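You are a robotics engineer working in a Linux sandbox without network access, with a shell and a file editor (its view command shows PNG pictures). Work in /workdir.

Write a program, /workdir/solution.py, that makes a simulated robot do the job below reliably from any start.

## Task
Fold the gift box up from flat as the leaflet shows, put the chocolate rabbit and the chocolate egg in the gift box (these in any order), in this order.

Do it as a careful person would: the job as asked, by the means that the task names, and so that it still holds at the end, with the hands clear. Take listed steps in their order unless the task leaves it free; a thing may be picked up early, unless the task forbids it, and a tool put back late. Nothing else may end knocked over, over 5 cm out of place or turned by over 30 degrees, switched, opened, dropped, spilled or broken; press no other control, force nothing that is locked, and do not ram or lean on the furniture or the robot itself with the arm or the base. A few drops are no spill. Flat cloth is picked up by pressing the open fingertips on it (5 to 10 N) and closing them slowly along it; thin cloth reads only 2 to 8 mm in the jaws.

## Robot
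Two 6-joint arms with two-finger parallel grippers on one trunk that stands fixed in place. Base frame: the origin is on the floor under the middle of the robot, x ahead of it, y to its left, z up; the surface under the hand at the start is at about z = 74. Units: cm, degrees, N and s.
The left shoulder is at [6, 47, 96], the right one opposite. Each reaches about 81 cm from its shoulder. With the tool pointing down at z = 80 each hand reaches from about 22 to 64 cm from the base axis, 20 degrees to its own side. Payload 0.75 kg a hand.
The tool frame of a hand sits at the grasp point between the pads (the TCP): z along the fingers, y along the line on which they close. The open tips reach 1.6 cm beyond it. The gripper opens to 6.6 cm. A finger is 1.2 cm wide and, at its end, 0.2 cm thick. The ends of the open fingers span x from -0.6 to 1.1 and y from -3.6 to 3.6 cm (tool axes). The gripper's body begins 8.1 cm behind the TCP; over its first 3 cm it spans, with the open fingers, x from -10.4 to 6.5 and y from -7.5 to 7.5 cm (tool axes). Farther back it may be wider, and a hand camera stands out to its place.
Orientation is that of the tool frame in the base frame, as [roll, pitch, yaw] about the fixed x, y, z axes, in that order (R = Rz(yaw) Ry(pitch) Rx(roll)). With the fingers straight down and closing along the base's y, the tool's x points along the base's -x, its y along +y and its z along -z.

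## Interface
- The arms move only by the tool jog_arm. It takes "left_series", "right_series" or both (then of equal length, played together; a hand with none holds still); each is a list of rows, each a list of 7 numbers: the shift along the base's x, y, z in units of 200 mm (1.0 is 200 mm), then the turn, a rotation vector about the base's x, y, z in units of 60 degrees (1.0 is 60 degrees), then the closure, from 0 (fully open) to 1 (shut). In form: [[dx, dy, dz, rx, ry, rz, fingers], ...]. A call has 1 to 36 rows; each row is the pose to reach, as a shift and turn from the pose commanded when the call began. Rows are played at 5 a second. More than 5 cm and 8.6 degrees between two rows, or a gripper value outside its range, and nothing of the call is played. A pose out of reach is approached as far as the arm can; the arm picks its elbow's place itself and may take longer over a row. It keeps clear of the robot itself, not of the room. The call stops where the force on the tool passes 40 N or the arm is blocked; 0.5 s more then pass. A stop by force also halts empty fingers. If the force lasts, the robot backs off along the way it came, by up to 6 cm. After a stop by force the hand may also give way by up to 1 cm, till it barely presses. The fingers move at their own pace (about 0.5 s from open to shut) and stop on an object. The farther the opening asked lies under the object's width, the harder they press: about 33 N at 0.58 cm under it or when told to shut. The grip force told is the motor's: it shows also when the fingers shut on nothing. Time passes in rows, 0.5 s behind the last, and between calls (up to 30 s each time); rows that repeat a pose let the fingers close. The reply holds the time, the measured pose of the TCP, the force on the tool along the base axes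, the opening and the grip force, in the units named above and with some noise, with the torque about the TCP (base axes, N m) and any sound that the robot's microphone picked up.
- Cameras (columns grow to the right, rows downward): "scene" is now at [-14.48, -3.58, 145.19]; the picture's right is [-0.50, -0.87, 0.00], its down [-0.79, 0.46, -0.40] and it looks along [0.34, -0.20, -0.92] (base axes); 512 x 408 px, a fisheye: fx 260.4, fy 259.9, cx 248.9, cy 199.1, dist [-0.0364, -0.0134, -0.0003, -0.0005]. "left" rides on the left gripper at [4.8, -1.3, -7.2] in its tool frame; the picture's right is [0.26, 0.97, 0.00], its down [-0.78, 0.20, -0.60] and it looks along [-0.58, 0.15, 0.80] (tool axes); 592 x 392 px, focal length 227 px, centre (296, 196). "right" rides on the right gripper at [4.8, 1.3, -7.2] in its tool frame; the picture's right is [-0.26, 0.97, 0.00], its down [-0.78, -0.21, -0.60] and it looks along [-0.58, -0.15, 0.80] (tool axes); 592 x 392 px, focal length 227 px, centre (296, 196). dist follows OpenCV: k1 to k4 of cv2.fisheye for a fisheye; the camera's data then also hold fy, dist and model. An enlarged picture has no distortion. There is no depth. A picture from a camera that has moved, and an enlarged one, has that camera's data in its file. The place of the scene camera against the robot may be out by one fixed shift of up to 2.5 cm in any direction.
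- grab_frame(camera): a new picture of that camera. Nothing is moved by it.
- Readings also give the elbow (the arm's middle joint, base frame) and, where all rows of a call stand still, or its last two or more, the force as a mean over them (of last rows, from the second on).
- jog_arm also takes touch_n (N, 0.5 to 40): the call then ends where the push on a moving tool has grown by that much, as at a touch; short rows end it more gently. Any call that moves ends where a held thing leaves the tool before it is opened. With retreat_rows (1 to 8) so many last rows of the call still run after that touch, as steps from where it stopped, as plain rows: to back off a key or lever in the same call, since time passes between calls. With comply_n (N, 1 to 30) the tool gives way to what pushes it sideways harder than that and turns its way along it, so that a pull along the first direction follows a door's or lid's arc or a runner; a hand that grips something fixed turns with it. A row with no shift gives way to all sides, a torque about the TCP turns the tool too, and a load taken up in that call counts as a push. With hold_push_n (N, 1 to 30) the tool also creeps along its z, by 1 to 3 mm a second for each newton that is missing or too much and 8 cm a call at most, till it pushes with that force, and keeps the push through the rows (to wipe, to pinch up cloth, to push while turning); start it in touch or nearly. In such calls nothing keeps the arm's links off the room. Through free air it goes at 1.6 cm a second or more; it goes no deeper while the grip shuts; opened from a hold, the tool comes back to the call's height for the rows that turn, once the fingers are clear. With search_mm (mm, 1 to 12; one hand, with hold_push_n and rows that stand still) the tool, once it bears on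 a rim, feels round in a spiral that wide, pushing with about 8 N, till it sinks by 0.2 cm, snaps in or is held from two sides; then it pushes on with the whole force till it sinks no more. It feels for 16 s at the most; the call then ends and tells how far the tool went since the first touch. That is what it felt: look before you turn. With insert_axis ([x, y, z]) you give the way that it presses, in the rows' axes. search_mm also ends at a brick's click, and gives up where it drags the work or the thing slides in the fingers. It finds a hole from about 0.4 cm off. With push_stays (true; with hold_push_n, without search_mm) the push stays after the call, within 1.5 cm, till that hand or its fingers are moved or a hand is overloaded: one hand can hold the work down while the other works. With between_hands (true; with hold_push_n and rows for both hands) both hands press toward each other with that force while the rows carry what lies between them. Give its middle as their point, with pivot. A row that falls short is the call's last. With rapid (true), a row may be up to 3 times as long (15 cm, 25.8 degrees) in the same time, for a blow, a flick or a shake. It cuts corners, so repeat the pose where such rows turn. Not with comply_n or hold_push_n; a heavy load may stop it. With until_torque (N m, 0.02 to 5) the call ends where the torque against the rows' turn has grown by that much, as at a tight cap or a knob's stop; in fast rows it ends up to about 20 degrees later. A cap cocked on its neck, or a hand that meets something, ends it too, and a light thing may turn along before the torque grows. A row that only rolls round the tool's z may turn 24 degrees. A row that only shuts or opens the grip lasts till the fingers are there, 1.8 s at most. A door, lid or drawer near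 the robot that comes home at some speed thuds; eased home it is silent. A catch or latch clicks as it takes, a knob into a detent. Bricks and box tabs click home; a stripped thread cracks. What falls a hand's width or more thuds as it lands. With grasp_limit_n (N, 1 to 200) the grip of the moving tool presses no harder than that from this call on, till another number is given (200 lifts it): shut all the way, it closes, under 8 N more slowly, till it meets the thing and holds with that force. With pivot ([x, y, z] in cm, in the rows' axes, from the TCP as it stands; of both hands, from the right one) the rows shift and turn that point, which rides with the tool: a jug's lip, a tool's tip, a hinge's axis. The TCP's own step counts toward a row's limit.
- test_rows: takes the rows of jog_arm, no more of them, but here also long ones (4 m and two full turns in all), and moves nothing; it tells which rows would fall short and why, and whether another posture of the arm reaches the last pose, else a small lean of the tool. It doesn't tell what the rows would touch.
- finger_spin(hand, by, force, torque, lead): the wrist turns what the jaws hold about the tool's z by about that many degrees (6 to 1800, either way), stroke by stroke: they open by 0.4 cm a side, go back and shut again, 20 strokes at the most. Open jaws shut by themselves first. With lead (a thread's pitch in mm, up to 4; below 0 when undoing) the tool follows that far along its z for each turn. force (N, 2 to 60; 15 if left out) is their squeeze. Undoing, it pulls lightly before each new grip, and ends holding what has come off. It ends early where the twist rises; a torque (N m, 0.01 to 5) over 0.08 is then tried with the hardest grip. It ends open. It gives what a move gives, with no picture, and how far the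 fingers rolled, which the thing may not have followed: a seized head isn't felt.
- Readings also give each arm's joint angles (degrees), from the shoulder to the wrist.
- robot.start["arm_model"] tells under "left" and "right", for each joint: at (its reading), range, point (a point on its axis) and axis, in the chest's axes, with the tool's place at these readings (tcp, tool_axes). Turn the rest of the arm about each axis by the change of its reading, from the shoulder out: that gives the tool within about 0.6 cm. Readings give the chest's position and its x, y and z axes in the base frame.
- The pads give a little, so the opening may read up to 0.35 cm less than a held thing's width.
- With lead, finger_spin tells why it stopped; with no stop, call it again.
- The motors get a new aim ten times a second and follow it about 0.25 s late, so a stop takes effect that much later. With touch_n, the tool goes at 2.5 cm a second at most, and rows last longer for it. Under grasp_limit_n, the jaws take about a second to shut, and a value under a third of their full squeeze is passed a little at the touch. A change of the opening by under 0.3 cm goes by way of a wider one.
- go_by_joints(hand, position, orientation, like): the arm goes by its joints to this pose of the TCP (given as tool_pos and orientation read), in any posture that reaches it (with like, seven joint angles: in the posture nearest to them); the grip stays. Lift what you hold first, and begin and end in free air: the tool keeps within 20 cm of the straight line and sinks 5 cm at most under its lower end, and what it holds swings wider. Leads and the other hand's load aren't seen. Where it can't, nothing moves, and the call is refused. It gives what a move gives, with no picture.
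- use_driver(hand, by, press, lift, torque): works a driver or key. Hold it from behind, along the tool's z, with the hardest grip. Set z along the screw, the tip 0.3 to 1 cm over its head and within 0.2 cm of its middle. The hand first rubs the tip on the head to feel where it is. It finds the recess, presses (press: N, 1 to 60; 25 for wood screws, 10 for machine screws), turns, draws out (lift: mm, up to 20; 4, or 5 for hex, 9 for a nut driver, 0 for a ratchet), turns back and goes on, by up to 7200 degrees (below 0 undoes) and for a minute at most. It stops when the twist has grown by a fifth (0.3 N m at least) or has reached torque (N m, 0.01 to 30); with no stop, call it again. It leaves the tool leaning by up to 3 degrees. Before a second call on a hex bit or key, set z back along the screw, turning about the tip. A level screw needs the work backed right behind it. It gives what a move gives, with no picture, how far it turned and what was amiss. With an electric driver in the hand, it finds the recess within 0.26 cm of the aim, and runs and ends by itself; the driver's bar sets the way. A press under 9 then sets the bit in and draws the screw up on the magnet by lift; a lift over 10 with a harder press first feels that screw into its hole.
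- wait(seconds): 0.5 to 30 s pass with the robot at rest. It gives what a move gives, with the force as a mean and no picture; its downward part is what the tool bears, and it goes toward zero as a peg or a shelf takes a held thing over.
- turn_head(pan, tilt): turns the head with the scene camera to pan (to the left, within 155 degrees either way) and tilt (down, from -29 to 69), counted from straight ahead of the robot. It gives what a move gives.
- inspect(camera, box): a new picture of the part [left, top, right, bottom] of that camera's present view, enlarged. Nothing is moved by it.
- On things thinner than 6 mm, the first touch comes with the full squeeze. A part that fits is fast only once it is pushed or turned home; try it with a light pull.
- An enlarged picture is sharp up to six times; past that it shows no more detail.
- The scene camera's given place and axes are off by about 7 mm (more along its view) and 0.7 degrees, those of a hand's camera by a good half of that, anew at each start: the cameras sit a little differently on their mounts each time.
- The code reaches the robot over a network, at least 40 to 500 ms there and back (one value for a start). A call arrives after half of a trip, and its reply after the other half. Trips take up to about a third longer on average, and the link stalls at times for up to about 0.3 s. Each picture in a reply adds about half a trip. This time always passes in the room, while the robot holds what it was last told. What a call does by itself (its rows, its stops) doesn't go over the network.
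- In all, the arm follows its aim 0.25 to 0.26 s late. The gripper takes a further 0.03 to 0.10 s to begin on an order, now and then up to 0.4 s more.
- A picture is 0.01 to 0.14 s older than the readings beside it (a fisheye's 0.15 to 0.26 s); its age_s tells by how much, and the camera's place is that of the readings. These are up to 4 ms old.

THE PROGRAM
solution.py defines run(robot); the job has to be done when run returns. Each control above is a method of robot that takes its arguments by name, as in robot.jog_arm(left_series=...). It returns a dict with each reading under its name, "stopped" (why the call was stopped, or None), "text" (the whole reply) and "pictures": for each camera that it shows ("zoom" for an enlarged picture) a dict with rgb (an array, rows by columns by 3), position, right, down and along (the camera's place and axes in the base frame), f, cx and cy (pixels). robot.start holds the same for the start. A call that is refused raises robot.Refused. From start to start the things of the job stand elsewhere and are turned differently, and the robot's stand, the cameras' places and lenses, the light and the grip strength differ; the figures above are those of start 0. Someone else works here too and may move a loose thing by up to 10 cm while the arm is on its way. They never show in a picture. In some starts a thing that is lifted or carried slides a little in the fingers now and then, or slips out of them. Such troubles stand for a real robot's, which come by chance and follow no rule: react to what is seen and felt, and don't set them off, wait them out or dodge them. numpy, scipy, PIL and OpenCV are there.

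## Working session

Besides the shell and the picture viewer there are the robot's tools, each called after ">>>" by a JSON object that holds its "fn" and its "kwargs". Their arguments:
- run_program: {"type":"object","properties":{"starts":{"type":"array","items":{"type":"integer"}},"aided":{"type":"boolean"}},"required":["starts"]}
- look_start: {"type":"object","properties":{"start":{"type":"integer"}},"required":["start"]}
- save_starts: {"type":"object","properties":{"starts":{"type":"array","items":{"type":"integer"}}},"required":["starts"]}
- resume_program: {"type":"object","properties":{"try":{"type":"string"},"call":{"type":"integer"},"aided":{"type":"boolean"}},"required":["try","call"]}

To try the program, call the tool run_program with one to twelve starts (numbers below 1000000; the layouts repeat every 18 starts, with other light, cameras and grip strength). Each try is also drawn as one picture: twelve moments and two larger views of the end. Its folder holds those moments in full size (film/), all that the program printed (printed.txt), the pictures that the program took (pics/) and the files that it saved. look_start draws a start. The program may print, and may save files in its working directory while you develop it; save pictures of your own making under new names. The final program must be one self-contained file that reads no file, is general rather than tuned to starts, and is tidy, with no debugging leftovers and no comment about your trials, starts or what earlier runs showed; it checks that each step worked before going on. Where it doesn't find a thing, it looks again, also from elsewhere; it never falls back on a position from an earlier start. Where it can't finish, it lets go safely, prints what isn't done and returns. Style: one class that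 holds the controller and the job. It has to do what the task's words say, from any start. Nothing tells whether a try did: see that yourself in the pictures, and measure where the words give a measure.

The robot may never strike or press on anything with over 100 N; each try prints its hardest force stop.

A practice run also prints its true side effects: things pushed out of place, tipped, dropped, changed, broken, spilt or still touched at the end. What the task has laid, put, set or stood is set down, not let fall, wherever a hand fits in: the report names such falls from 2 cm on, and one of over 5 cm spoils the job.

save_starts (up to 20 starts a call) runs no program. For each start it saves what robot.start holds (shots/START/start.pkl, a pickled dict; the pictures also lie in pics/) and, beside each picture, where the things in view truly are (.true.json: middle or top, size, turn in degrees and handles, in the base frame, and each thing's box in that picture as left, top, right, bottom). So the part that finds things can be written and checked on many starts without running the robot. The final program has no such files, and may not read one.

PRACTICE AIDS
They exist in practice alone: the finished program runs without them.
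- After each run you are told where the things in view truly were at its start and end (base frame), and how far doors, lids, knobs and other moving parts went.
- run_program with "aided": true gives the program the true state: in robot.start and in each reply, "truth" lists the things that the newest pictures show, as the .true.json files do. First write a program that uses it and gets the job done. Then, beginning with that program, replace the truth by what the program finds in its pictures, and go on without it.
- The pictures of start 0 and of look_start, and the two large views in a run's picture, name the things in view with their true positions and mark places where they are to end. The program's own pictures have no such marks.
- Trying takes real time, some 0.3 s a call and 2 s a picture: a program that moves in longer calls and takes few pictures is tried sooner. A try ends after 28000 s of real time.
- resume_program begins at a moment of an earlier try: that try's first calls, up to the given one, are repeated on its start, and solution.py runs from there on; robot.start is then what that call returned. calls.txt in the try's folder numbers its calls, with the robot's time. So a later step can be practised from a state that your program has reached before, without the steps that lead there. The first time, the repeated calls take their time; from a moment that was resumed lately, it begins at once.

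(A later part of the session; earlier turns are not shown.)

```bash
cd /workdir; cat dev/p1_head.py; cat dev/p2_see.py
```

```text
"""Folds a roll-end gift box from its flat blank and puts a chocolate egg and rabbit into it.

Lengths are in cm, angles in degrees, forces in N. A hand is named by its side k: +1 left, -1 right.
The box frame lies in the middle of the box's floor, z counted from the table. Each hand sees it
in its own coordinates: y points to the end that this hand folds and x to the long wall that it
folds (the left hand takes the back wall), so one description of a move serves both hands.
A hand's attitude is (lean toward x, lean toward y, spin); at spin 0 the jaws close along y.
"""
import re
from itertools import product
from types import SimpleNamespace

import cv2
import numpy as np
from scipy import ndimage
from scipy.optimize import least_squares, minimize
from scipy.spatial.transform import Rotation

LEFT, RIGHT = 1, -1
SIDES = (LEFT, RIGHT)
NAMES = {LEFT: "left", RIGHT: "right"}
X, Y, Z = np.eye(3)
DOWN = np.diag([-1.0, 1.0, -1.0])
TABLE = 74.0
DECK = 17.3  # the hands must stay ahead of the robot's own deck
DECK_SHADOW = 26  # nearer than this, the deck hides a chocolate or a part of it from the scene camera
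OPEN = 6.6

# The arms: driven joints, their friction band (deg), stiffness (N m / deg) and give under gravity.
JOINTS = [0, 1, 3, 4, 5, 6]
BAND = np.array([0.2, 1.2, 0.46, 0.15, 0.15, 0.15])
STIFFNESS = np.array([3.0, 3.5, 5.2, 1.0, 1.3, 0.7])
SAG = np.array([0.0, 3.24, 0.72, 8.0, 3.7, 0.0])
AT_REST = np.array([0.0, 0.35, 0.0, 0.0, 0.0, 0.0])
TIP = (0.25, 0.0, 1.6)  # the point between the fingertips, in tool axes
PADS = (0.8, 0.0, 0.4)  # where they hold a chocolate best
CORNERS = np.array([[0.85, -3.33, 1.6], [0.85, 3.33, 1.6]])  # of the open fingertips, nearest to the camera

# The blank.
CARD = 0.3
HALF_WIDTH, HALF_LENGTH, WALL = 6.15, 9.3, 4.85
TOP_HINGE, FLAP_EDGE = 14.15, 19.35
EAR = [(0.4, 0), (4.65, 0), (4.65, 3.3), (3.2, 5.3), (0.4, 5.3)]
DOTS = np.array([[(1.5 - j) * 2.715 + 0.33 * (-1) ** i, (2.5 - i) * 2.67, CARD]
                 for i in range(6) for j in range(4)])
PINK_DOTS = np.array([(i + j) % 3 == 1 for i in range(6) for j in range(4)])

# The chocolates, as balls (x, y, z, radius), and the ways they can rest (roll, point to grip them by).
CHOCOLATES = {
    "egg": (np.array([[0, -1.9, 1.5, 1.5], [0, 1.9, 1.5, 1.5], [0.65, -1.3, 1.5, 1.5], [-0.65, -1.3, 1.5, 1.5],
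                      [0.9, -0.3, 1.5, 1.5], [-0.9, -0.3, 1.5, 1.5], [0.6, 0.9, 1.5, 1.5], [-0.6, 0.9, 1.5, 1.5]]),
            [(0, (0, -0.2, 1.3))]),
    "rabbit": (np.array([[0, -0.6, 2.2, 2.1], [0.85, -0.4, 1.6, 1.65], [-0.85, -0.4, 1.6, 1.65], [0, 0.8, 3.3, 1.9],
                         [0, 0.6, 2.1, 1.5], [-0.1, 1.2, 6.4, 1.4], [-0.4, 2.2, 6.3, 0.8], [1, -0.2, 6.9, 0.8],
                         [0, -0.9, 6.6, 0.7], [1.6, -1.2, 6.6, 0.6], [0.1, -1.8, 6.5, 0.5], [0, -2.6, 1.2, 0.6],
                         [1.45, 1.5, 0.6, 0.65], [-1.45, 1.5, 0.6, 0.65]]),
               [(0, (0, 0.1, 1.8)), (93, (0, 0, 2.7)), (-102, (0, 0, 2.7))])}
GENTLE = 9  # the squeeze that hollow chocolate is held with

WORK_X, WORK_Y = 36.5, 4.0  # the box is folded about here, where both hands reach all of it
UPRIGHT, RESTING, HOLDING = (0, 0, 0), (0, 22, 0), (0, 22, 90)


def sin(angle):
    return np.sin(np.radians(angle))


def cos(angle):
    return np.cos(np.radians(angle))


def turn(vector):
    """The rotation matrix of a rotation vector in degrees."""
    return Rotation.from_rotvec(np.radians(vector)).as_matrix()


def turn_of(matrix):
    return np.degrees(Rotation.from_matrix(matrix).as_rotvec())


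def oriented(tilt, spin):
    """A tool that points down, spun about the vertical and then tilted."""
    return turn(tilt) @ turn(Z * spin) @ DOWN


def tilt_and_spin(axes):
    hinge = np.cross(-Z, axes[:, 2])
    size = np.linalg.norm(hinge)
    tilt = hinge / max(size, 1e-9) * np.degrees(np.arctan2(size, -axes[2, 2]))
    return tilt, turn_of(turn(-tilt) @ axes @ DOWN)[2]


# ---------------------------------------------------------------- the arms

def forward(arm, q):
    """The TCP, the tool's axes and the Jacobian (per degree) at the joint angles q."""
    axes, shift, hinges, points = np.eye(3), np.zeros(3), [], []
    for axis, point, angle in zip(arm.axis, arm.point, q - arm.at):
        hinges.append(axes @ axis)
        points.append(axes @ point + shift)
        step = turn(axis * angle)
        shift = axes @ (point - step @ point) + shift
        axes = axes @ step
    tcp = axes @ arm.tcp + shift
    hinges = np.array(hinges)
    sweep = np.radians(np.cross(hinges, tcp - np.array(points)))
    return tcp, axes @ arm.axes, np.vstack([sweep.T, hinges.T])


def inverse(arm, tcp, axes, q):
    """The joint angles near q for a pose, and whether the arm can take it."""
    q = np.array(q, float)
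    for _ in range(40):
        now, now_axes, jacobian = forward(arm, q)
        miss = np.r_[tcp - now, turn_of(axes @ now_axes.T)]
        if np.abs(miss).max() < 1e-3:
            return q, bool(np.all((q > arm.range[:, 0] + 1) & (q < arm.range[:, 1] - 1)))
        step = np.linalg.solve(jacobian.T @ jacobian + 1e-5 * np.eye(6), jacobian.T @ miss)
        q += step * min(1, 20 / np.abs(step).max())
    return q, False


def sag(arm, q):
    """How far each joint gives under the arm's weight."""
    _, axes, jacobian = forward(arm, q)
    lever = np.cross(jacobian[3:].T, 0.014 * axes[:, 0] - 0.155 * axes[:, 2])[:, 2]
    return (0.573 * jacobian[2] + lever) * SAG


def hand_parts(opening):
    """The rail, motor, camera, wrist and fingers of a hand as blocks (from, to) along the tool's axes."""
    parts = [(-2.6, 2.6, -7.6, 7.6, -11.5, -7.0), (-10.6, -2.6, -2.3, 2.3, -13.0, -8.0),
             (2.6, 6.5, -2.6, 2.6, -8.8, -5.8), (-2.8, 2.8, -3.0, 3.0, -22.0, -11.0)]
    half = opening / 2
    for back, front, wide, thick in ((-7.0, -3.0, 1.7, 2.8), (-3.0, -0.7, 1.3, 1.9), (-0.7, 1.6, 0.9, 0.8)):
        parts += [(-wide, wide, half, half + thick, back, front), (-wide, wide, -half - thick, -half, back, front)]
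    return np.reshape(parts, (-1, 3, 2))


def hand_shape(opening):
    """Points all over a hand, in tool axes."""
    grids = [np.meshgrid(*[np.linspace(low, high, int((high - low) / 2.5) + 2) for low, high in part])
             for part in hand_parts(opening)]
    return np.vstack([np.stack(grid, -1).reshape(-1, 3) for grid in grids])


def hand_gap(tcp, axes, opening, balls):
    """The room between a hand and balls (x, y, z, radius)."""
    parts, middles = hand_parts(opening), ((balls[:, :3] - tcp) @ axes)[:, None]
    outside = np.maximum(parts[..., 0] - middles, middles - parts[..., 1])
    gaps = np.linalg.norm(outside.clip(0), axis=2) + outside.max(2).clip(max=0) - balls[:, 3:]
    return gaps.min(initial=np.inf)


# ---------------------------------------------------------------- the cameras

def camera_axes(picture):
    return np.array([picture["right"], picture["down"], picture["along"]])


def project(picture, points):
    """The pixels at which a picture shows points of the base frame."""
    x, y, z = np.moveaxis((np.asarray(points, float) - picture["position"]) @ camera_axes(picture).T, -1, 0)
    if picture.get("model") == "fisheye":
        radius = np.hypot(x, y) + 1e-9
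        angle = np.arctan2(radius, z)
        scale = angle * np.polyval([*picture["dist"][::-1], 1], angle ** 2) / radius
    else:
        scale = 1 / np.maximum(z, 0.1)
    return np.stack([picture["cx"] + picture["f"] * scale * x,
                     picture["cy"] + picture.get("fy", picture["f"]) * scale * y], -1) - 0.5


def on_level(picture, pixels, height):
    """Where the rays through pixels of an undistorted picture meet a level above the table."""
    flat = (np.asarray(pixels, float) + 0.5 - [picture["cx"], picture["cy"]]) / picture["f"]
    rays = np.concatenate([flat, np.ones_like(flat[..., :1])], -1) @ camera_axes(picture)
    length = (TABLE + height - picture["position"][2]) / np.minimum(rays[..., 2], -1e-3)
    return picture["position"] + rays * length[..., None]


def sample(picture, layer, points):
    """The values of a layer of a picture at points of the base frame; NaN outside of it."""
    u, v = np.moveaxis(project(picture, points), -1, 0)
    return ndimage.map_coordinates(layer.astype(np.float32), [v, u], order=1, cval=np.nan)


def colours(picture, blur=0.8):
    return cv2.GaussianBlur(picture["rgb"].astype(np.float32), (0, 0), blur).transpose(2, 0, 1) + 1


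def card_mask(picture):
    red, green, blue = colours(picture)
    return (blue < 0.66 * green) & (red > 0.9 * green) & (red < 1.75 * green) & (green > 22)


def dot_blobs(picture):
    """The pixels of the round holes in the card's colour, and which of them are pink."""
    labels, _ = ndimage.label(~card_mask(picture))
    rim = np.r_[labels[0], labels[-1], labels[:, 0], labels[:, -1]]
    pixels, pink = [], []
    for label, (rows, columns) in ndimage.value_indices(labels, ignore_value=0).items():
        if not 12 < len(rows) < 3000 or label in rim:
            continue
        blob = np.c_[columns, rows]
        small, large = np.sqrt(np.linalg.eigvalsh(np.cov(on_level(picture, blob, CARD)[:, :2].T)).clip(0))
        if small > 0.16 and large < min(0.46, 1.8 * small):
            red, green, _ = np.median(picture["rgb"][rows, columns], 0)
            pixels.append(blob.mean(0))
            pink.append(red > 1.38 * green)
    return np.reshape(pixels, (-1, 2)), np.array(pink, bool)


def find_dots(picture, expected):
    """The pixels of the dots on the box's floor and their places in the box frame, or None.

    The pattern repeats itself, so where only a part of it shows, the fit at the expected place wins.
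    """
    pixels, pink = dot_blobs(picture)
    if len(pixels) < 7:
        return None
    seen = on_level(picture, pixels, CARD) @ [1, 1j, 0]
    best, placed = 0, None
    for yaw in np.radians(np.arange(-90, 90, 3)):
        pattern = DOTS @ [1, 1j, 0] * np.exp(1j * yaw)
        middles = (seen[:, None] - pattern)[pink[:, None] == PINK_DOTS]
        apart = np.abs(middles[:, None] - middles)
        votes = np.clip(1 - (apart / 0.8) ** 2, 0, 1).sum(1) - 1.5 * (np.abs(middles - expected @ [1, 1j, 0]) > 2.5)
        if votes.max() > best:
            best, placed = votes.max(), pattern + middles[apart[votes.argmax()] < 0.55].mean()
    misses = np.abs(seen[:, None] - placed)
    good = misses.min(1) < 0.8
    if best < 5 or good.sum() < max(7, 0.6 * len(seen)):
        return None
    return pixels[good], DOTS[misses.argmin(1)[good]]


def floor_pose(picture, pixels, dots):
    """The middle and yaw of the box's floor, and how much too large the picture shows it."""
    seen, pattern = on_level(picture, pixels, CARD) @ [1, 1j, 0], dots @ [1, 1j, 0]
    weights = np.ones(len(seen))
    for _ in range(4):
        factor, middle = np.linalg.lstsq(np.c_[pattern, np.ones(len(seen))] * weights[:, None],
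                                         seen * weights, rcond=None)[0]
        weights = 1 / np.maximum(np.abs(factor * pattern + middle - seen), 0.05)
    return np.array([middle.real, middle.imag, TABLE]), np.degrees(np.angle(factor)), abs(factor)


def moved_camera(picture, shift, rotation=(0, 0, 0)):
    right, down, along = camera_axes(picture) @ turn(rotation).T
    return dict(picture, position=picture["position"] + shift, right=right, down=down, along=along)


def mount_error(pictures, tcp, axes):
    """How far a hand's camera is from its given place, in tool axes, by where it shows the open fingertips."""
    picture, light = pictures[0], np.max([colours(each, 0.6).max(0) for each in pictures], 0)
    pixels = []
    for corner in CORNERS:
        near, beyond = project(picture, tcp + [corner, corner + [0.5, -0.12 * corner[1], 0.8]] @ axes.T)
        u, v = near.astype(int) - 35
        window = cv2.resize(light[v:v + 70, u:u + 70], None, fx=4, fy=4).clip(0, 255).astype(np.uint8)
        labels, _ = ndimage.label(cv2.threshold(window, 0, 1, cv2.THRESH_BINARY_INV + cv2.THRESH_OTSU)[1])
        finger = np.argwhere(labels == np.bincount(labels[labels > 0]).argmax())[:, ::-1]
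        pixels.append((finger[(finger @ (beyond - near)).argmax()] + 0.5) / 4 - 0.5 + [u, v])
    fit = least_squares(lambda x: (project(moved_camera(picture, axes @ x), tcp + CORNERS @ axes.T) - pixels).ravel(),
                        np.zeros(3))
    return fit.x if np.abs(fit.fun).max() < 2.5 and np.linalg.norm(fit.x) < 2 else None


def find_leaflet(picture):
    """The middle and yaw of the leaflet's foot: a long straight step from blue mat to white board."""
    red, green, blue = colours(picture)
    blueness, card = np.log(blue / red), card_mask(picture)
    depth, width = np.arange(36, 76, 0.25), np.arange(-50, 50, 0.5)
    best, found = 0, None
    for yaw in np.arange(-30, 31, 1.0):
        grid = np.stack(np.broadcast_arrays(depth[:, None], width, TABLE), -1) @ turn(Z * yaw).T
        tone, light, yellow = (sample(picture, layer, grid) for layer in (blueness, green, card))
        near, far = slice(0, -5), slice(5, None)
        step = np.clip(np.nan_to_num(tone[near] - tone[far]) - 0.1, 0, 0.2) / 0.2
        step *= (light[far] > 0.8 * light[near]) & (yellow[near] < 0.5) & (yellow[far] < 0.5)
        score = ndimage.uniform_filter(step, (4, 84), mode="constant")
        if score.max() > best:
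            row, column = np.unravel_index(score.argmax(), score.shape)
            best, found = score.max(), (grid[row + 2, column], yaw)
    return found if best > 0.35 else None


def find_table_edge(picture):
    """How far ahead the table begins, by the farthest sharp step in colour across the view; 0 if the deck hides it."""
    depth, width, steps = np.arange(18, 38, 0.25), np.arange(-42, 43), 0
    for yaw in range(-6, 7):
        grid = np.stack(np.broadcast_arrays(depth[:, None], width, TABLE), -1) @ turn(Z * yaw).T
        tones = np.log([sample(picture, layer, grid) for layer in colours(picture)])
        step = np.nan_to_num(np.abs(tones[:, 4:] - tones[:, :-4]).max(0))
        steps = np.maximum(steps, np.percentile(step, 35, axis=1))
    edges = depth[2:-2][(steps > 0.3) & (steps == ndimage.maximum_filter(steps, 17))]
    return edges[edges > 25.3].max(initial=0)


# ---------------------------------------------------------------- the folds

def panels(folds):
    """The corners of the blank's panels in the box frame, each with the number of its shade, from back to front.

    The folds are named ("wall", k), ("ear", k, side), ("end", k) and ("flap", k) in the hands' own coordinates.
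    """
    def sheet(shade, k, origin, across, along, outline):
        return shade, (origin + np.array(outline) @ [across, along] + Z * CARD / 2) * [k, k, 1]

    def rectangle(shade, k, origin, across, along, length, half):
        return sheet(shade, k, origin, across, along, [(0, -half), (length, -half), (length, half), (0, half)])

    low, high = [rectangle(1, 1, -HALF_WIDTH * X, X, Y, 2 * HALF_WIDTH, HALF_LENGTH)], []
    for k in SIDES:
        end, flap = folds["end", k], folds["end", k] + folds["flap", k]
        up = Y * cos(end) + Z * sin(end)
        low.append(rectangle(1 if end < 25 else 6 + k, k, HALF_LENGTH * Y, up, X, WALL, 6.35))
        (low if flap < 25 else high).append(rectangle(
            7 + k, k, HALF_LENGTH * Y + WALL * up, Y * cos(flap) + Z * sin(flap), X, 5.3, HALF_WIDTH))
    walls = {}
    for k in SIDES:
        angle, shade = folds["wall", k], 3 + k
        up, inward = X * cos(angle) + Z * sin(angle), Z * cos(angle) - X * sin(angle)
        walls[k] = [rectangle(shade, k, HALF_WIDTH * X, up, Y, 4.7, 9)]
        for end in SIDES:
            ear = folds["ear", end, end * k]
            walls[k].append(sheet(shade, k, HALF_WIDTH * X + 9 * end * k * Y, up,
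                                  Y * end * k * cos(ear) + inward * sin(ear), EAR))
    return low + walls[LEFT] + high + walls[RIGHT]


def measure_folds(picture, middle, yaw, folds):
    """The fold angles at which the panels explain a scene picture best.

    A low panel and a steep one can show alike, so a fold that is expected to be low is only searched there.
    """
    card, light = card_mask(picture), np.log(colours(picture)[1])
    card = cv2.morphologyEx(card.astype(np.uint8), cv2.MORPH_CLOSE, np.ones((3, 3))).ravel() > 0
    light, axes = light.ravel()[card], turn(Z * yaw)

    def misfit(trial):
        shades = np.zeros(picture["rgb"].shape[:2], np.uint8)
        for shade, corners in panels(trial):
            pixels = (16 * project(picture, middle + corners @ axes.T)).astype(np.int32)
            cv2.fillConvexPoly(shades, pixels, shade, shift=4)
        shades = shades.ravel()
        inside = shades[card]
        counts, sums, squares = (np.bincount(inside, weights, 9)[1:] for weights in (None, light, light ** 2))
        spread = squares - sums ** 2 / np.maximum(counts, 1)
        return np.count_nonzero((shades > 0) != card) + 3 * spread.sum()

    for _ in range(2):
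        for name in [name for name in folds if name[0] != "flap"]:
            if name[0] == "end":
                ends, most = ((20, 40, 55, 75, 90), 180) if folds[name] else ((0,), 110)
                trials = [{name: a, ("flap", name[1]): b} for a in ends for b in range(0, most + 1, 5)]
            elif name[0] == "wall":
                trials = [{name: a} for a in (range(0, 36) if folds[name] < 36 else range(36, 95, 2))]
            else:
                trials = [{name: a} for a in range(-45, 31 if folds[name] < 45 else 121, 15)]
            folds = min(({**folds, **trial} for trial in trials), key=misfit)
    return folds


# ---------------------------------------------------------------- the chocolates

def chocolate_blobs(picture):
    """The pixels of each patch that is redder than the mat, the chocolates it may be, and if mat lies around it."""
    red, green, blue = np.log(colours(picture, 0.6))
    bluest = blue - red > np.percentile(blue - red, 70)
    redder, bluer, lighter = (layer - np.median(layer[bluest]) for layer in (red - green, blue - green, green))
    mat = (np.abs(redder) < 0.15) & (np.abs(bluer) < 0.15) & (lighter > -1.1)
    # The first test tells chocolate from wood, the second from the card whose colour it takes on in the box.
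    for mask in (redder + 0.5 * bluer > 0.14, redder + 0.25 * bluer > 0.27):
        labels, _ = ndimage.label(ndimage.binary_opening(mask, iterations=2))
        for label in np.flatnonzero(np.bincount(labels.ravel())[1:] > 150) + 1:
            blob = ndimage.binary_fill_holes(labels == label)
            ray = on_level(picture, np.argwhere(blob).mean(0)[::-1], 2) - picture["position"]
            depth = ndimage.distance_transform_edt(blob) - ndimage.distance_transform_edt(~blob)
            depth *= np.linalg.norm(ray) / picture["f"]
            if depth.max() < 0.9 or np.linalg.norm(ray[:2]) > -1.5 * ray[2]:
                continue
            cores, count = ndimage.label(depth > 1.4)
            parts, on_mat = [blob], mat[(depth < 0) & (depth > -1.5)].mean() > 0.35
            if count == 2:  # perhaps both chocolates, side by side
                nearest = cores[tuple(ndimage.distance_transform_edt(cores == 0, return_indices=True)[1])]
                parts += [blob & (nearest == core) for core in (1, 2)]
            for part in parts:
                brown = np.median(bluer[part]) < -0.24 * np.median(redder[part])
                names = ("rabbit", "egg") if brown else ("egg", "rabbit")
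                yield np.argwhere(part)[:, ::-1], names if part is blob else names[:1], on_mat


def placed_balls(thing):
    """The balls that make up a chocolate where it rests, and the point to grip it by."""
    balls, rests = CHOCOLATES[thing.name]
    roll, grip = rests[thing.rest]
    points = np.vstack([balls[:, :3], grip]) @ turn(Y * roll).T @ turn(Z * (thing.yaw + 90 * bool(roll))).T
    points += np.r_[thing.place - points[-1, :2], TABLE - (points[:-1, 2] - balls[:, 3]).min()]
    return np.c_[points[:-1], balls[:, 3]], points[-1]


def fit_chocolate(picture, pixels, name):
    """The rest, place and yaw (of the line to grip along) in which a chocolate covers the given pixels best."""
    span, seen = np.ptp(pixels, axis=0).max(), on_level(picture, pixels, 2)[:, :2].mean(0)
    corner, window = pixels.min(0) - span // 2, np.zeros((2 * span + 2, 2 * span + 2), np.uint8)
    window[tuple((pixels - corner).T[::-1])] = 1

    def drawn(rest, x):
        balls, _ = placed_balls(SimpleNamespace(name=name, rest=rest, place=x[:2], yaw=20 * x[2]))
        sizes = balls[:, 3] * picture["f"] / ((balls[:, :3] - picture["position"]) @ picture["along"]).clip(1)
        image = np.zeros_like(window)
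        for centre, size in zip(16 * (project(picture, balls[:, :3]) - corner), 16 * sizes):
            cv2.circle(image, centre.astype(int).tolist(), int(size), 1, -1, shift=4)
        return image

    def misfit(x, rest):
        image = drawn(rest, x)
        return np.count_nonzero(image ^ window) / np.count_nonzero(image | window)

    starts = []
    for rest, yaw in product(range(len(CHOCOLATES[name][1])), range(0, 360, 20)):
        x = np.r_[seen, yaw / 20]
        shown = np.argwhere(drawn(rest, x))[:, ::-1] + corner
        x[:2] += seen - on_level(picture, shown, 2)[:, :2].mean(0) if len(shown) else 0
        starts.append((misfit(x, rest), rest, x))
    things = []
    for _, rest, x in sorted(starts, key=lambda start: start[0])[:4]:
        fit = minimize(misfit, x, (rest,), "Nelder-Mead",
                       options=dict(initial_simplex=x + 0.4 * np.eye(4, 3, -1), xatol=0.02, fatol=0.002))
        things.append(SimpleNamespace(name=name, rest=rest, place=fit.x[:2], yaw=20 * fit.x[2], misfit=fit.fun))
    return min(things, key=lambda thing: thing.misfit)


def find_chocolates(picture, box):
    """The chocolates that a picture seems to show on the mat or the box, the best fit first."""
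    fits, found = [], []
    for pixels, names, on_mat in chocolate_blobs(picture):
        seen = on_level(picture, pixels, 2)[:, :2]
        small, large = np.sqrt(np.linalg.eigvalsh(np.cov(seen.T)).clip(0))
        if (0.8 < small < 2.6 and large < 6.5 and np.all(np.abs(seen.mean(0) - (45, 0)) < (30, 57))
                and (on_mat or np.linalg.norm(seen.mean(0) - box[:2]) < 22)):
            for name in names:
                fits.append(fit_chocolate(picture, pixels, name))
                fits[-1].misfit += 0.06 * (name != names[0])
    for thing in sorted(fits, key=lambda thing: thing.misfit):
        if thing.misfit < 0.35 and all(np.linalg.norm(thing.place - other.place) > 3.5 for other in found):
            found.append(thing)
    return found
```

```bash
cd /workdir; cat dev/p4_fold.py; cat dev/wrap.py; cat dev/ed.py; cat dev/lg.sh dev/lc.sh; cat dev/brief.py
```

```text
    # ------------------------------------------------------------ folding

    def drag(self, x, y, yaw):
        """Slide the blank to a place with a fingertip on each end wall or, once that is up, on the floor."""
        middle, yaw = np.array([x - 0.5 * (self.middle[0] > x + 0.5), y, TABLE]), yaw + 0.05 * (yaw - self.yaw)
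        count = int(1.4 * max(np.linalg.norm(middle - self.middle), abs(yaw - self.yaw) / 5)) + 4
        poses = list(zip(np.linspace(self.middle, middle, count), np.linspace(self.yaw, yaw, count)))
        tracks, axes = {}, {}
        for k, hand in self.hands.items():
            if self.folds["end", k] > 30:
                grips = [(0, 3.8, oriented(-X * k * 26, 90 * k + self.yaw))]
            elif self.folds["flap", k] > 55:
                grips = [(0, 11.7, oriented(0 * X, 90 * k + self.yaw))]
            else:
                offsets = (0,) if self.folds["wall", LEFT] > 45 else (0, 2.5, -2.5, 4.5, -4.5)
                grips = [(across, 11.7, oriented(-X * k * 20, spin * k)) for spin, across in product((0, 90), offsets)]
            options = [([point + turn(Z * angle) @ [across, along * k, CARD] for point, angle in poses], grip)
                       for across, along, grip in grips]
            tracks[k], axes[k] = max(options, key=lambda option: min(
                1.5, *(self.clearance(k, option[0][end], option[1], 0) for end in (0, -1))))
            hand.point = TIP
        self.drive({k: [(tracks[k][0] + 12 * Z, axes[k], 0), (tracks[k][0] + 7 * Z,)] for k in SIDES}, degrees=7)
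        self.drive({k: [(tracks[k][0] + 1.2 * Z,)] for k in SIDES}, free=True)
        self.confirm_box()
        self.drive({k: [(tracks[k][0],)] for k in SIDES}, step=0.5)
        self.touch(SIDES, CARD)
        # A shoulder that rises on the way takes some of the push off the fingertip.
        rising = {k: self.joints_for(k, tracks[k][-1] - axes[k] @ TIP, axes[k])[0][1] < hand.q[1]
                  for k, hand in self.hands.items()}
        self.drive({k: [(None,)] * 2 for k in SIDES}, {k: -10 * Z for k in SIDES}, loading=True)
        self.drive({k: [(np.r_[point[:2], self.aim(k)[2]],) for point in tracks[k][1:]] for k in SIDES},
                   {k: [-(15 if rising[k] else 8) * Z] for k in SIDES}, dwell=2)
        self.middle, self.yaw = middle, yaw

    def crease(self, k):
        """Pin the other long wall and tip the blank up by the edge of this one, which loosens the crease there."""
        def arc(angle):
            return -HALF_WIDTH + 16.95 * cos(angle), 0.8, table + 16.95 * sin(angle)

        def along(angle):
            return -9 * cos(angle - 6), 0, -9 * sin(angle - 6)

        self.line_up(k, self.best_attitude(k, (8.8, 0.8, 1), [(lean, 25, -90) for lean in (10, 8, 6)], OPEN))
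        self.hands[k].point = (0.6, OPEN / 2, 1.6)
        self.work(k, (12.1, 2.8, 8), (11.9, 0.8, 1.5), free=True)
        self.hold(-k, 7.3, 0.8, self.best_attitude(
            -k, (7.3, 0.8, CARD), [(lean, *HOLDING[1:]) for lean in range(0, -13, -3)], 0, room=1.3))
        table = self.feel_table(k, 11.8, 0.8)
        self.work(k, arc(0), push=[(-1, 0, 0), (-2, 0, 0), (-4, 0, -1)], step=0.35)
        self.work(k, *[arc(0)] * 4, push=(-9, 0, -1), brace=(-2.7, 0, -17))
        for angles in ((1, 2, 3.5, 5, 7, 9), (11, 13.5, 16, 18.5, 21), (24, 27, 30, 33, 36, 36)):
            self.work(k, *map(arc, angles), push=along(angles[-1]), step=1)
        self.work(k, *map(arc, (32, 28, 24, 20)), push=(-3, 0, 0), step=2)
        self.work(k, (12.1, 0.8, 4), push=(0, 0, 0), brace=(0, 0, -10), step=1)

    def raise_wall(self, k):
        """Get a fingertip under the loosened long wall and lay it far over, so that it stays upright."""
        def edge(angle, under):
            return 6 + WALL * cos(angle), 3, WALL * sin(angle) - under

        def face(angle, radius=4.0):
            return (HALF_WIDTH + radius * cos(angle) + 0.2 * sin(angle), 3,
                    0.15 + radius * sin(angle) - 0.2 * cos(angle))

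        self.line_up(k, self.best_attitude(k, (8.8, 3, 1), [(lean, 28, -90) for lean in (11, 9, 7)], OPEN))
        self.hands[k].point = (0.6, OPEN / 2, 1.6)
        self.work(k, (12, 5, 8), (12, 3, 1.5), free=True)
        self.hold(-k, 0.7, 1.5)
        table = self.feel_table(k, 12, 3)
        self.work(k, (11.8, 3, table + 0.05), (10.8, 3, table + 0.05), push=[(0, 0, 0)], step=0.6)
        self.work(k, edge(15, 0.85), edge(20, 0.9), push=(-6, 0, 1), brace=(-2, 0, -17), step=0.7)
        self.work(k, *map(edge, (30, 40, 50, 60, 70), (1.0, 1.1, 1.2, 1.4, 1.5)), push=(-4, 0, 0), step=0.7)
        self.work(k, *map(face, (90, 100, 110, 120, 130, 138), (3.2, 3.5, 3.8, 4, 4, 4)), push=(-3, 0, -3.5), step=0.7)
        self.work(k, face(150), push=(-4.5, 0, -7), step=0.2, dwell=2)
        self.call("wait", seconds=10)
        self.folds["wall", k] = 90
        self.work(k, *map(face, range(130, 79, -10)), (9, 3, 3.5), push=(0, 0, 0), brace=(0, 0, -10), step=1)
        self.work(k, (9, 5, 8))

    def fold_ears(self, k, angle):
        """Take the ears of this end between the jaws and sweep them in, so far that they stay at 30 or 90 degrees."""
        def at(x, y, z, lean=0, opening=3.6):
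            return x * side, y, z, (lean * side, 15, 90), opening

        sweep, back = [(6.3, 12.9, 14), (4.2, 12.2, 14), (3.2, 11.1, 10)], [(5.6, 12.5)]
        if angle == 90:
            sweep += [(2.9, 10.3, 8), (2.9, 8, 0), (4, 6.3, -6), (5.1, 5.8, -8)]
            back = [(4, 6.5), (2.9, 8.5), (2.9, 12.5)]
        self.line_up(k, (0, 15, 90), 5)
        self.hold(-k, 0, 3)
        for side in (k, -k):
            if self.folds["ear", k, side] >= angle / 1.5:
                continue
            self.hands[k].point = (0, -1.8 * side, 1.6)
            start = 8 - 3.8 * np.tan(np.radians(np.clip(self.folds["ear", k, side], -20, 35)))
            self.work(k, at(start, 12.7, 8, 0, 5), at(start, 12.7, 1.4, 0, 5), free=True)
            for x, y, lean in sweep[int(start < 6.5):]:
                self.work(k, at(x, y, 1.4, lean), step=1, degrees=3, dwell=1)
            self.call("wait", seconds=1)
            self.folds["ear", k, side] = angle
            self.work(k, *(at(x, y, 1.6) for x, y in back), at(*back[-1], 8), step=1.5)

    def bend_flap(self, k):
        """Lift the box by its near wall to get a fingertip under the end flap, and bend that up.

        The ears, turned in a little, keep the end wall flat meanwhile, so that the crease next to it gives.
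        """
        def edge(angle):
            return -k, TOP_HINGE - 0.4 + 5.2 * cos(angle), table - 1 + 5.2 * sin(angle)

        wall = 6.4 * k, -2
        self.line_up(k, (0, 25, 0))
        self.hands[k].point = (0.25, k * OPEN / 2, 1.6)
        self.work(k, (-k, 20.6, 9), (-k, 20.6, 1.5), free=True)
        table = self.feel_table(k, -k, 20.5)
        self.work(-k, (*wall, 9, HOLDING, 4), (*wall, 6), free=True)
        self.confirm_box()
        self.work(-k, (*wall, 2.6), free=True)
        self.set_jaws(-k, 0, rows=4, grasp_limit_n=200)
        if self.width(-k) < 0.08:
            raise RuntimeError("the fingers have missed the near wall")
        self.work(-k, (*wall, 4.8), step=0.5, dwell=2)
        self.work(k, (-k, 20.3, table + 0.1), (-k, 18.7, table + 0.15), push=[(0, 0, 0)], step=0.5)
        self.work(k, (-k, 18.5, table + 0.2), push=(0, -4, 0), dwell=1)
        self.work(-k, (*wall, 2.6), push=(0, -3, -10), step=0.5, dwell=2)
        for angles in ((17, 22), (27, 32), (38, 44), (50, 56)):
            self.work(k, *map(edge, angles), push=[(0, -4 * cos(a - 35), -4 * sin(a - 35)) for a in angles], dwell=1)
        self.work(k, (-k, 15.6, table + 3.3), (-k, 14.5, table + 3.2), push=(0, -3.5, -1), step=0.3, dwell=1)
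        self.call("wait", seconds=10)
        self.work(k, (-k, 15.4, 2.9), (-k, 17, 2.3), (-k, 20, 2), (-k, 21, 4), push=(0, 0, 0), brace=(0, 0, 0), step=1)
        self.set_jaws(-k, 3, rows=4)

    def right_walls(self, k):
        """Push both long walls in, and then the ears of this end, until they stand straight."""
        self.line_up(k, (0, 15, 90), 4.5)
        self.hold(-k, 0, 3)
        for side in SIDES:
            self.hands[k].point = (0, -2.25 * side, 1.6)
            self.work(k, (9.8 * side, 4, 8), (9.8 * side, 4, 3.5))
            self.work(k, (6.4 * side, 4, 3.5), step=1, dwell=1)
            self.work(k, (8.5 * side, 4, 3.5), (8.5 * side, 4, 8))
        self.hands[k].point = TIP
        self.work(k, (0, 12.3, 7.5, (0, 10, 90), OPEN), (0, 12.3, 3), free=True)
        self.work(k, (0, 9.0, 3), step=0.7, dwell=1)
        self.work(k, (0, 11.5, 3), (0, 11.5, 8))

    def curl_flap(self, k):
        """Get a fingertip under the bent flap and lay it far over, so that it stays upright."""
        def at(lean, *places):
            return [(0, y, z, (0, lean, 0)) for y, z in places]

        def face(*angles):
            return [(TOP_HINGE + 3.1 * cos(a) + 0.15 * sin(a), 0.15 + 3.1 * sin(a) - 0.15 * cos(a)) for a in angles]

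        self.line_up(k, (0, 14, 0))
        self.hands[k].point = (0.25, k * OPEN / 2, 1.6)
        self.work(k, (0, 20, 9), (0, 19.6, 1.3), free=True)
        self.hold(-k, 0, 3.3)
        self.work(k, *at(14, (18, 1.3), (17.2, 1.8)), push=(0, -1, 0), step=0.6)
        self.work(k, *at(14, (16.2, 2.3)), push=(0, -2, 0), step=0.6)
        self.work(k, *at(14, (15.3, 2.7)), push=(0, -3, 0), step=0.6)
        self.work(k, *at(14, (14.3, 2.9)), push=(0, -3, 0), step=0.6)
        self.work(k, *at(15, *face(105, 120)), push=(0, -2, -2), step=0.7, dwell=2)
        self.work(k, *at(22, *face(135)), push=(0, -2, -3), step=0.7, dwell=2)
        self.work(k, *at(22, *face(145, 155)), push=(0, -1.5, -4), step=0.7, dwell=2)
        self.call("wait", seconds=8)
        self.work(k, *at(22, *face(135, 120, 105, 90), (16, 3.5)), push=(0, 0, 0), step=1)

    def lift_end(self, k):
        """Grip the curled panel and lift the end wall by it, which loosens the wall's crease."""
        def at(angle):
            lean = -angle / 2
            return (0, HALF_LENGTH + WALL * cos(angle) + 2.05 * sin(lean),
                    0.15 + WALL * sin(angle) + 2.05 * cos(lean), (0, lean, 0))

        self.work(k, (0, TOP_HINGE, 7, UPRIGHT, 4), (0, TOP_HINGE, 5))
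        self.work(k, (0, TOP_HINGE, 2.2, UPRIGHT), free=True)
        self.set_jaws(k, 0, rows=4, grasp_limit_n=200)
        self.folds["end", k] = 20
        self.work(k, *map(at, (8, 16, 24, 32, 40)), push=(0, -1, 3), step=1, dwell=10)
        self.work(k, at(32), at(24), push=(0, 0, 0), step=1)
        self.set_jaws(k, 5.3)

    def roll_end(self, k):
        """Raise the end wall with the outer finger and hold it there, while the inner one rolls the flap in."""
        def outer(y, z, lean=38, opening=OPEN):
            return 0, y - opening / 2 * cos(lean), z + opening / 2 * sin(lean), (0, lean, 0), opening

        def face(angle, radius):
            return outer(HALF_LENGTH + radius * cos(angle) + 0.2 * sin(angle),
                         0.15 + radius * sin(angle) - 0.2 * cos(angle))

        if self.folds["end", k] < 32:
            self.work(k, outer(15.5, 4, 10), outer(15.8, 2.4), outer(15.5, 1.6), free=True)
            self.hands[k].point = (0.25, k * OPEN / 2, 1.6)
            table = self.feel_table(k, 0, 15.5, (0.9, 0.5, 0.1), None)
            self.hands[k].point = TIP
            self.work(k, outer(15.4, table + 0.4), push=[(0, 0, 0)], dwell=1)
            self.work(k, outer(13.2, table + 0.5), outer(12.4, 1.5), push=(0, -2, 1), step=0.7)
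        else:
            self.work(k, outer(15, 7), outer(14.2, 2), free=True)
        self.work(k, *map(face, (40, 50, 60, 70, 78), (3.5, 3.6, 3.7, 3.8, 3.9)), push=(0, -3, 0), step=0.7, dwell=1)
        self.work(k, outer(9.35, 4.1), push=(0, -4, 0), step=0.3, dwell=3)
        self.work(k, *(outer(9.35, 4.1, 38 - 1.25 * i, OPEN - 0.41 * i) for i in range(1, 9)), step=0.15, dwell=1)
        opening = self.hands[k].opening
        for height, leans, push in ((4.2, (21, 14), (0, -3.5, -1.5)), (4.1, (7, 0), (0, -3, -3.5))):
            self.work(k, *(outer(9.35, height, lean, opening) for lean in leans), push=push, degrees=2.5, dwell=1)
        self.work(k, outer(9.35, 3, 0, opening), push=(0, -2, -4), step=0.25, dwell=1)
        self.work(k, outer(9.35, 2, 0, opening), push=(0, -1.5, -3.5), step=0.25, dwell=1)
        self.work(k, outer(9.35, 1.8, 0, 2.9), outer(9.35, 1.6, 0, 2.5), push=(0, -1, -2), step=0.12, dwell=1)
        self.work(k, outer(9.35, 1.5, 0, 2.1), outer(9.35, 1.5, 0, 1.7), push=(0, -1, -1), step=0.12, dwell=1)

    def latch(self, k):
        """Pinch the double wall flat at its foot, then ease the pinch while drawing it down: its tabs click home.

        The tabs drag on the floor. Where that stalls the pinch, the hand rocks outward, which lifts them.
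        """
        wall = np.clip(self.own(k, self.tip(k))[1] + self.width(k) / 2, HALF_LENGTH - 0.3, HALF_LENGTH + 0.7)
        for low in (1.55, 1.55, 1.1, 1.55, 1.1, 1.55):
            self.work(k, (0, wall - 0.3, low, UPRIGHT, 0), push=(0, 0, 0), brace=(0, 0, -12), step=0.15, dwell=5,
                      grasp_limit_n=200)
            if self.width(k) > 1.3:
                self.work(k, (0, wall - 0.6, low + 0.3, (0, 7, 0)), degrees=1.5, dwell=2)
                self.work(k, (0, wall - 0.3, low + 0.1, UPRIGHT), degrees=1.5, dwell=2)
            for height, squeeze, press in ((1.1, 9, 9), (0.8, 5, 7), (0.6, 3, 4)) if self.width(k) < 1.55 else ():
                self.work(k, (0, wall - 0.3, height), push=[(0, 0, -press)], step=0.08, dwell=3, grasp_limit_n=squeeze)
            self.set_jaws(k, 2.6, grasp_limit_n=200)
            if self.clicks[k]:
                break
            self.work(k, (0, wall - 0.7, 2.2), (0, wall - 0.7, 1.3), push=[(0, 0, 0)], free=True)
        self.work(k, (0, wall - 0.3, 8.5), push=[(0, 0, 0)])
        if self.clicks[k]:
            self.seat(k, wall - 0.6)

    def seat(self, k, y):
        """Press the top of the latched wall flat."""
        self.work(k, (0, y, 7.5, (0, 0, 90)), (0, y, 6.2), degrees=7, free=True)
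        self.sink(k, self.spot(k, 0, y, WALL + CARD), (0.45, 0.05))
        self.touch([k])
        self.bear_down(k, 11)
        self.work(k, (0, y, 8.5), push=[(0, 0, 0)])

    def bring_box(self, place, slack=1):
        """Have the box lie at a place: within its margins of a pose (x, y, yaw)."""
        def there(tried):
            miss = np.abs(np.r_[self.middle[:2], self.yaw] - place.pose)
            return np.all(miss < place.margins * (slack + 0.15 * tried))

        self.until(there, lambda _: self.drag(*place.pose), self.look, tries=6)

    def wall_place(self, near):
        """Where to work on the near or the far long wall, with room between deck, table edge and leaflet."""
        def leaflet_foot(*offsets):
            return next((x for x in np.arange(40, 70, 0.25)
                         if self.leaflet_gap([[x, WORK_Y + y, TABLE] for y in offsets]) < 0), 70)

        if near:
            least = max(np.clip(leaflet_foot(0) - 14, 35.3, 35.8), self.table_edge + 12.3,
                        min(self.table_edge + 13.5, leaflet_foot(0) - 14))
            most = np.clip(leaflet_foot(0) - 12, least + 1, least + 2.2)
        else:
            most = max(np.clip(leaflet_foot(-3, 3, 9) - 15.4, 32.3, 35.3), self.table_edge + 10.3)
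            least = max(most - 2.3, 31, self.table_edge + 8.3)
        yaw = np.clip(self.leaflet[1], -8, 8) if leaflet_foot(-15, 0, 15) < most + 17 else 0
        return SimpleNamespace(pose=((least + most) / 2, WORK_Y + 2.5 * bool(self.table_edge), yaw),
                               margins=np.array([(most - least) / 2, 2.5, 4]))

    def end_place(self, *margins):
        """Where to work on the ends."""
        return SimpleNamespace(pose=(max(35.8, self.table_edge + 8), 1, 0), margins=np.array(margins))


import pickle, glob, traceback, time
np.set_printoptions(precision=1, suppress=True, linewidth=200)
def hands_gap(a,b):
    if np.linalg.norm(a[0]-b[0])>40: return 20.
    def boxes(o):
        w=o/2; B=[(-2.6,2.6,-7.6,7.6,-11.5,-7.0),(-10.6,-2.6,-2.3,2.3,-13,-8),(2.6,6.5,-2.6,2.6,-8.8,-5.8),(-2.8,2.8,-3,3,-22,-11)]
        for z0,z1,a,t in((-7,-3,1.7,2.8),(-3,-0.7,1.3,1.9),(-0.7,1.6,0.9,1.0)): B+=[(-a,a,w,w+t,z0,z1),(-a,a,-w-t,-w,z0,z1)]
        return np.array(B).reshape(-1,3,2)
    best=99
    for u,v in((a,b),(b,a)):
        Q=((hand_shape(u[2])@u[1].T+u[0]-v[0])@v[1])[:,None,:]; B=boxes(v[2])
        d=np.maximum(B[:,:,0]-Q,Q-B[:,:,1]); best=min(best,(np.linalg.norm(np.maximum(d,0),axis=2)+np.minimum(d.max(2),0)).min())
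    return best
class Dev(GiftBoxRobot):
    def __init__(s,robot,resume=None):
        d=dict(log=open('log.txt','w'),n=0,states={},shots=[],last={},tag='',truth={})
        if resume:
            run,n=resume; st=pickle.load(open(sorted(glob.glob(f'/workdir/runs/{run}*'))[0]+'/states.pkl','rb'))
            s.__dict__.update(pickle.loads(st[max(k for k in st if k<=n)])); s.__dict__.update(d); s.robot=robot; s.n=n; s.reading={**s.reading,**robot.start}
            s.states={k:v for k,v in st.items() if k<=n}
            if s.scene is not None: s.scene['rgb']=np.zeros((408,512,3),np.uint8)
        else: s.__dict__.update(d); GiftBoxRobot.__init__(s,robot)
    def say(s,*a): print(*a,file=s.log); s.log.flush()
    def snap(s):
        d={k:v for k,v in s.__dict__.items() if k not in('log','states','shots','robot','picture')}
        d['reading']={k:v for k,v in s.reading.items() if k not in('pictures','truth')}; d['picture']=None
        if s.scene is not None: d['scene']={k:v for k,v in s.scene.items() if k!='rgb'}
        s.states[s.n]=pickle.dumps(d)
    def save(s):
        pickle.dump(s.states,open('states.pkl','wb')); pickle.dump(s.shots,open('shots.pkl','wb'))
    def call(s,c,**a):
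        s.n+=1; r=GiftBoxRobot.call(s,c,**a)
        for t in r.get('truth',[]): s.truth[t['name']]=t
        if r['stopped']: s.say('   STOP',r['stopped'][:150])
        for l in r['text'].split('\n'):
            if 'short' in l or l.startswith('heard'): s.say('   ',l[:170])
        return r
    def keep(s,p,kind):
        q=dict(p); q['rgb']=cv2.imencode('.png',p['rgb'])[1]
        s.shots.append(dict(n=s.n,tag=s.tag,kind=kind,pic=q,truth=dict(s.truth),middle=s.middle,yaw=s.yaw,poses={k:s.read_pose(k) for k in SIDES})); s.snap(); return p
    def zoom(s,m,r): return s.keep(GiftBoxRobot.zoom(s,m,r),'zoom')
    def hand_picture(s,k): return s.keep(GiftBoxRobot.hand_picture(s,k),NAMES[k])
    def changes(s):
        o=''
        for n,t in sorted(s.truth.items()):
            if 'now' in t and n.startswith('gift'):
                if abs(t['now']-s.last.get(n,0))>1.5: o+=' '+''.join(w[0] for w in n.split()[2:]).upper()+f"={t['now']:.0f}"; s.last[n]=t['now']
            elif n in('gift box','chocolate rabbit','chocolate egg'):
                v=np.r_[t['centre'],t['yaw']/8,t['tilt']/8]
                if np.abs(v-s.last.get(n,0)).max()>0.25: o+=f" {n.split()[1]}={t['centre']}{t['yaw']:.0f},{t['tilt']}"; s.last[n]=v
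        return o
    def play(s,series,**o):
        if len(series)==2 or True:
            n=len(next(iter(series.values()))); P={k:series.get(k,[(*s.hands[k].sent,s.hands[k].opening)]*n) for k in SIDES}
            g=min(hands_gap(P[1][i],P[-1][i]) for i in range(0,n,2))
            if g<-0.1: s.say('   gap %.1f'%g)
        GiftBoxRobot.play(s,series,**o)
    def drive(s,ways,*a,**o):
        try: GiftBoxRobot.drive(s,ways,*a,**o)
        finally:
            t=f'#{s.n}'
            for k in ways: t+=f" {NAMES[k][0]}{s.own(k,s.tip(k))} e{(s.tip(k)-s.aim(k))@s.own_axes(k)} F{np.linalg.norm(s.reading[NAMES[k]+'_wrist_force']):.0f} w{s.width(k):.1f}"
            s.say(t+s.changes()); s.snap()
    def glance(s):
        m=s.middle; far=GiftBoxRobot.glance(s); t=s.truth.get('gift box'); s.snap()
        s.say(f'#{s.n} glance',*(('none',) if m is s.middle else (s.middle[:2]-m[:2],)),*(('err',s.middle[:2]-t['centre'][:2]) if t else ()),'FAR' if far else ''); return far
    def look(s):
        GiftBoxRobot.look(s); s.say('   folds',' '.join(f'{n[0][0]}{v}' for n,v in s.folds.items())); s.snap()
    def sight(s,p,name):
        t=GiftBoxRobot.sight(s,p,name); T=s.truth.get('chocolate '+name)
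        s.say(f'#{s.n} {name}',*((f'r{t.rest}',t.place,f'y{t.yaw%360:.0f} m{t.misfit:.2f}') if t else ('unseen',)),*(('true',T['centre'][:2],T['yaw']) if T else ())); s.snap(); return t
    def plan_grasp(s,*a):
        g=GiftBoxRobot.plan_grasp(s,*a); s.say('   grasp',*((g.k,tilt_and_spin(g.axes)[0][:2],'spin %.0f'%tilt_and_spin(g.axes)[1],'turn %.0f score %.1f'%(g.turn,g.score)) if g else ('none',))); return g
    def calibrate(s):
        s.tag='calibrate'; s.say(f'== calibrate #{s.n}'); GiftBoxRobot.calibrate(s)
        for k,h in s.hands.items(): s.say('   cal',k,np.round(h.error,2).tolist(),np.round(h.mount,2).tolist(),h.mount_turn)
        s.say('   scene',np.round(s.scene_shift,2).tolist()); s.snap()
    def locate_box(s):
        r=GiftBoxRobot.locate_box(s); t=s.truth.get('gift box'); s.snap()
        s.say(f'#{s.n} look',s.middle[:2],'%.1f scale %.3f'%(s.yaw,r),*(('err',s.middle[:2]-t['centre'][:2],'%.1f'%((s.yaw-t['yaw'])%180-90)) if t else ()),s.changes()); return r
def traced(name):
    f=getattr(GiftBoxRobot,name)
    def g(s,*a,**k):
        b=[x for x in a if isinstance(x,(str,int,list,tuple))]; s.tag=f'{name}{b}'; s.say(f'== {s.tag} #{s.n}'); s.snap()
        try: return f(s,*a,**k)
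        except RuntimeError as e: s.say('ERR',name,e); raise
        finally: s.save()
    setattr(Dev,name,g)
for name in 'survey drag crease raise_wall loosen_flap bend_flap fold_ears right_walls curl_flap lift_end brace_walls roll_end latch seat pick put park stow back_off'.split():
    if hasattr(GiftBoxRobot,name): traced(name)

def resumed(robot,*cands):
    def far(c):
        st=pickle.load(open(sorted(glob.glob(f'/workdir/runs/{c[0]}*'))[0]+'/states.pkl','rb')); r=pickle.loads(st[max(k for k in st if k<=c[1])])['reading']
        return abs(r['clock']-robot.start['clock'])/20+sum(np.abs(np.subtract(r[n+'_tool_pos'],robot.start[n+'_tool_pos'])).sum() for n in('left','right'))
    c=min(cands,key=far); print(c,round(far(c),1)); return Dev(robot,resume=c)
def sub(p,*pairs):
    p='/workdir/dev/'+p; t=open(p).read()
    for a,b in zip(pairs[::2],pairs[1::2]):
        assert t.count(a)==1,(a,t.count(a)); t=t.replace(a,b)
    open(p,'w').write(t)
def put(p,name,text):
    """replace a method or function by name (text includes its def line)"""
    import re
    p='/workdir/dev/'+p; t=open(p).read(); m=re.search(r'^( *)def '+name+r'\(',t,re.M); ind=m.group(1)
    e=re.search(r'\n\n+(?= {0,%d}[^ \n])'%len(ind),t[m.start():]); end=m.start()+e.start() if e else len(t.rstrip())
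    open(p,'w').write(t[:m.start()]+text.strip('\n')+t[end:])
#!/bin/bash
# lg.sh run [grep]: compact log
R=/workdir/runs/$1; [ -d $R ] || R=$(ls -d /workdir/runs/$1* | head -1); sed -e 's/\[ */[/g' -e 's/  */ /g' -e 's/ \]/]/g' -e 's/, 74.1\]/]/' $R/log.txt
#!/bin/bash
# lc.sh run from-pattern: only lines with changes
/workdir/dev/lg.sh $1 | awk "/$2/{f=1} f" | grep -vE "^#[0-9]+( [lr]\[[^]]*\] e\[[^]]*\] F[0-9]+ w[0-9.]+)+ ?$" | sed -e 's/stopped in //' -e 's/; the commanded.*//' | cut -c1-130
import sys,re,glob
# one line per step: the range and final value of each hinge that changed, stops and clicks
for R in sorted(glob.glob('/workdir/runs/'+sys.argv[1]+'*')):
    print('##',R.split('/')[-1]); out=[]; cur=None
    for l in open(R+'/log.txt'):
        l=re.sub(r'\s+',' ',l.strip()).replace('[ ','[')
        if l.startswith('=='): cur=[l[3:],{},[]]; out.append(cur); continue
        if cur is None: continue
        for k,v in re.findall(r'\b([A-Z]{2,3})=(-?\d+)',l): cur[1].setdefault(k,[]).append(int(v))
        if re.match(r'STOP|ERR|gap|heard|cal|A,C|note',l): cur[2].append(l[:110].replace('heard','').replace('stopped in ',''))
        m=re.search(r'(rabbit|egg)=\S+ \S+ \S+',l)
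        if m: cur[1][m.group(1)]=m.group(0)
        m=re.search(r'look.*err (\[.*?\] \S+)',l)
        if m: cur[1]['err']='e'+m.group(1)
    for n,d,x in out:
        print(n,*[v if isinstance(v,str) else f"{k}={str(max(v))+'>' if max(v)>v[-1]+3 else ''}{v[-1]}" for k,v in d.items()],*dict.fromkeys(x))
```

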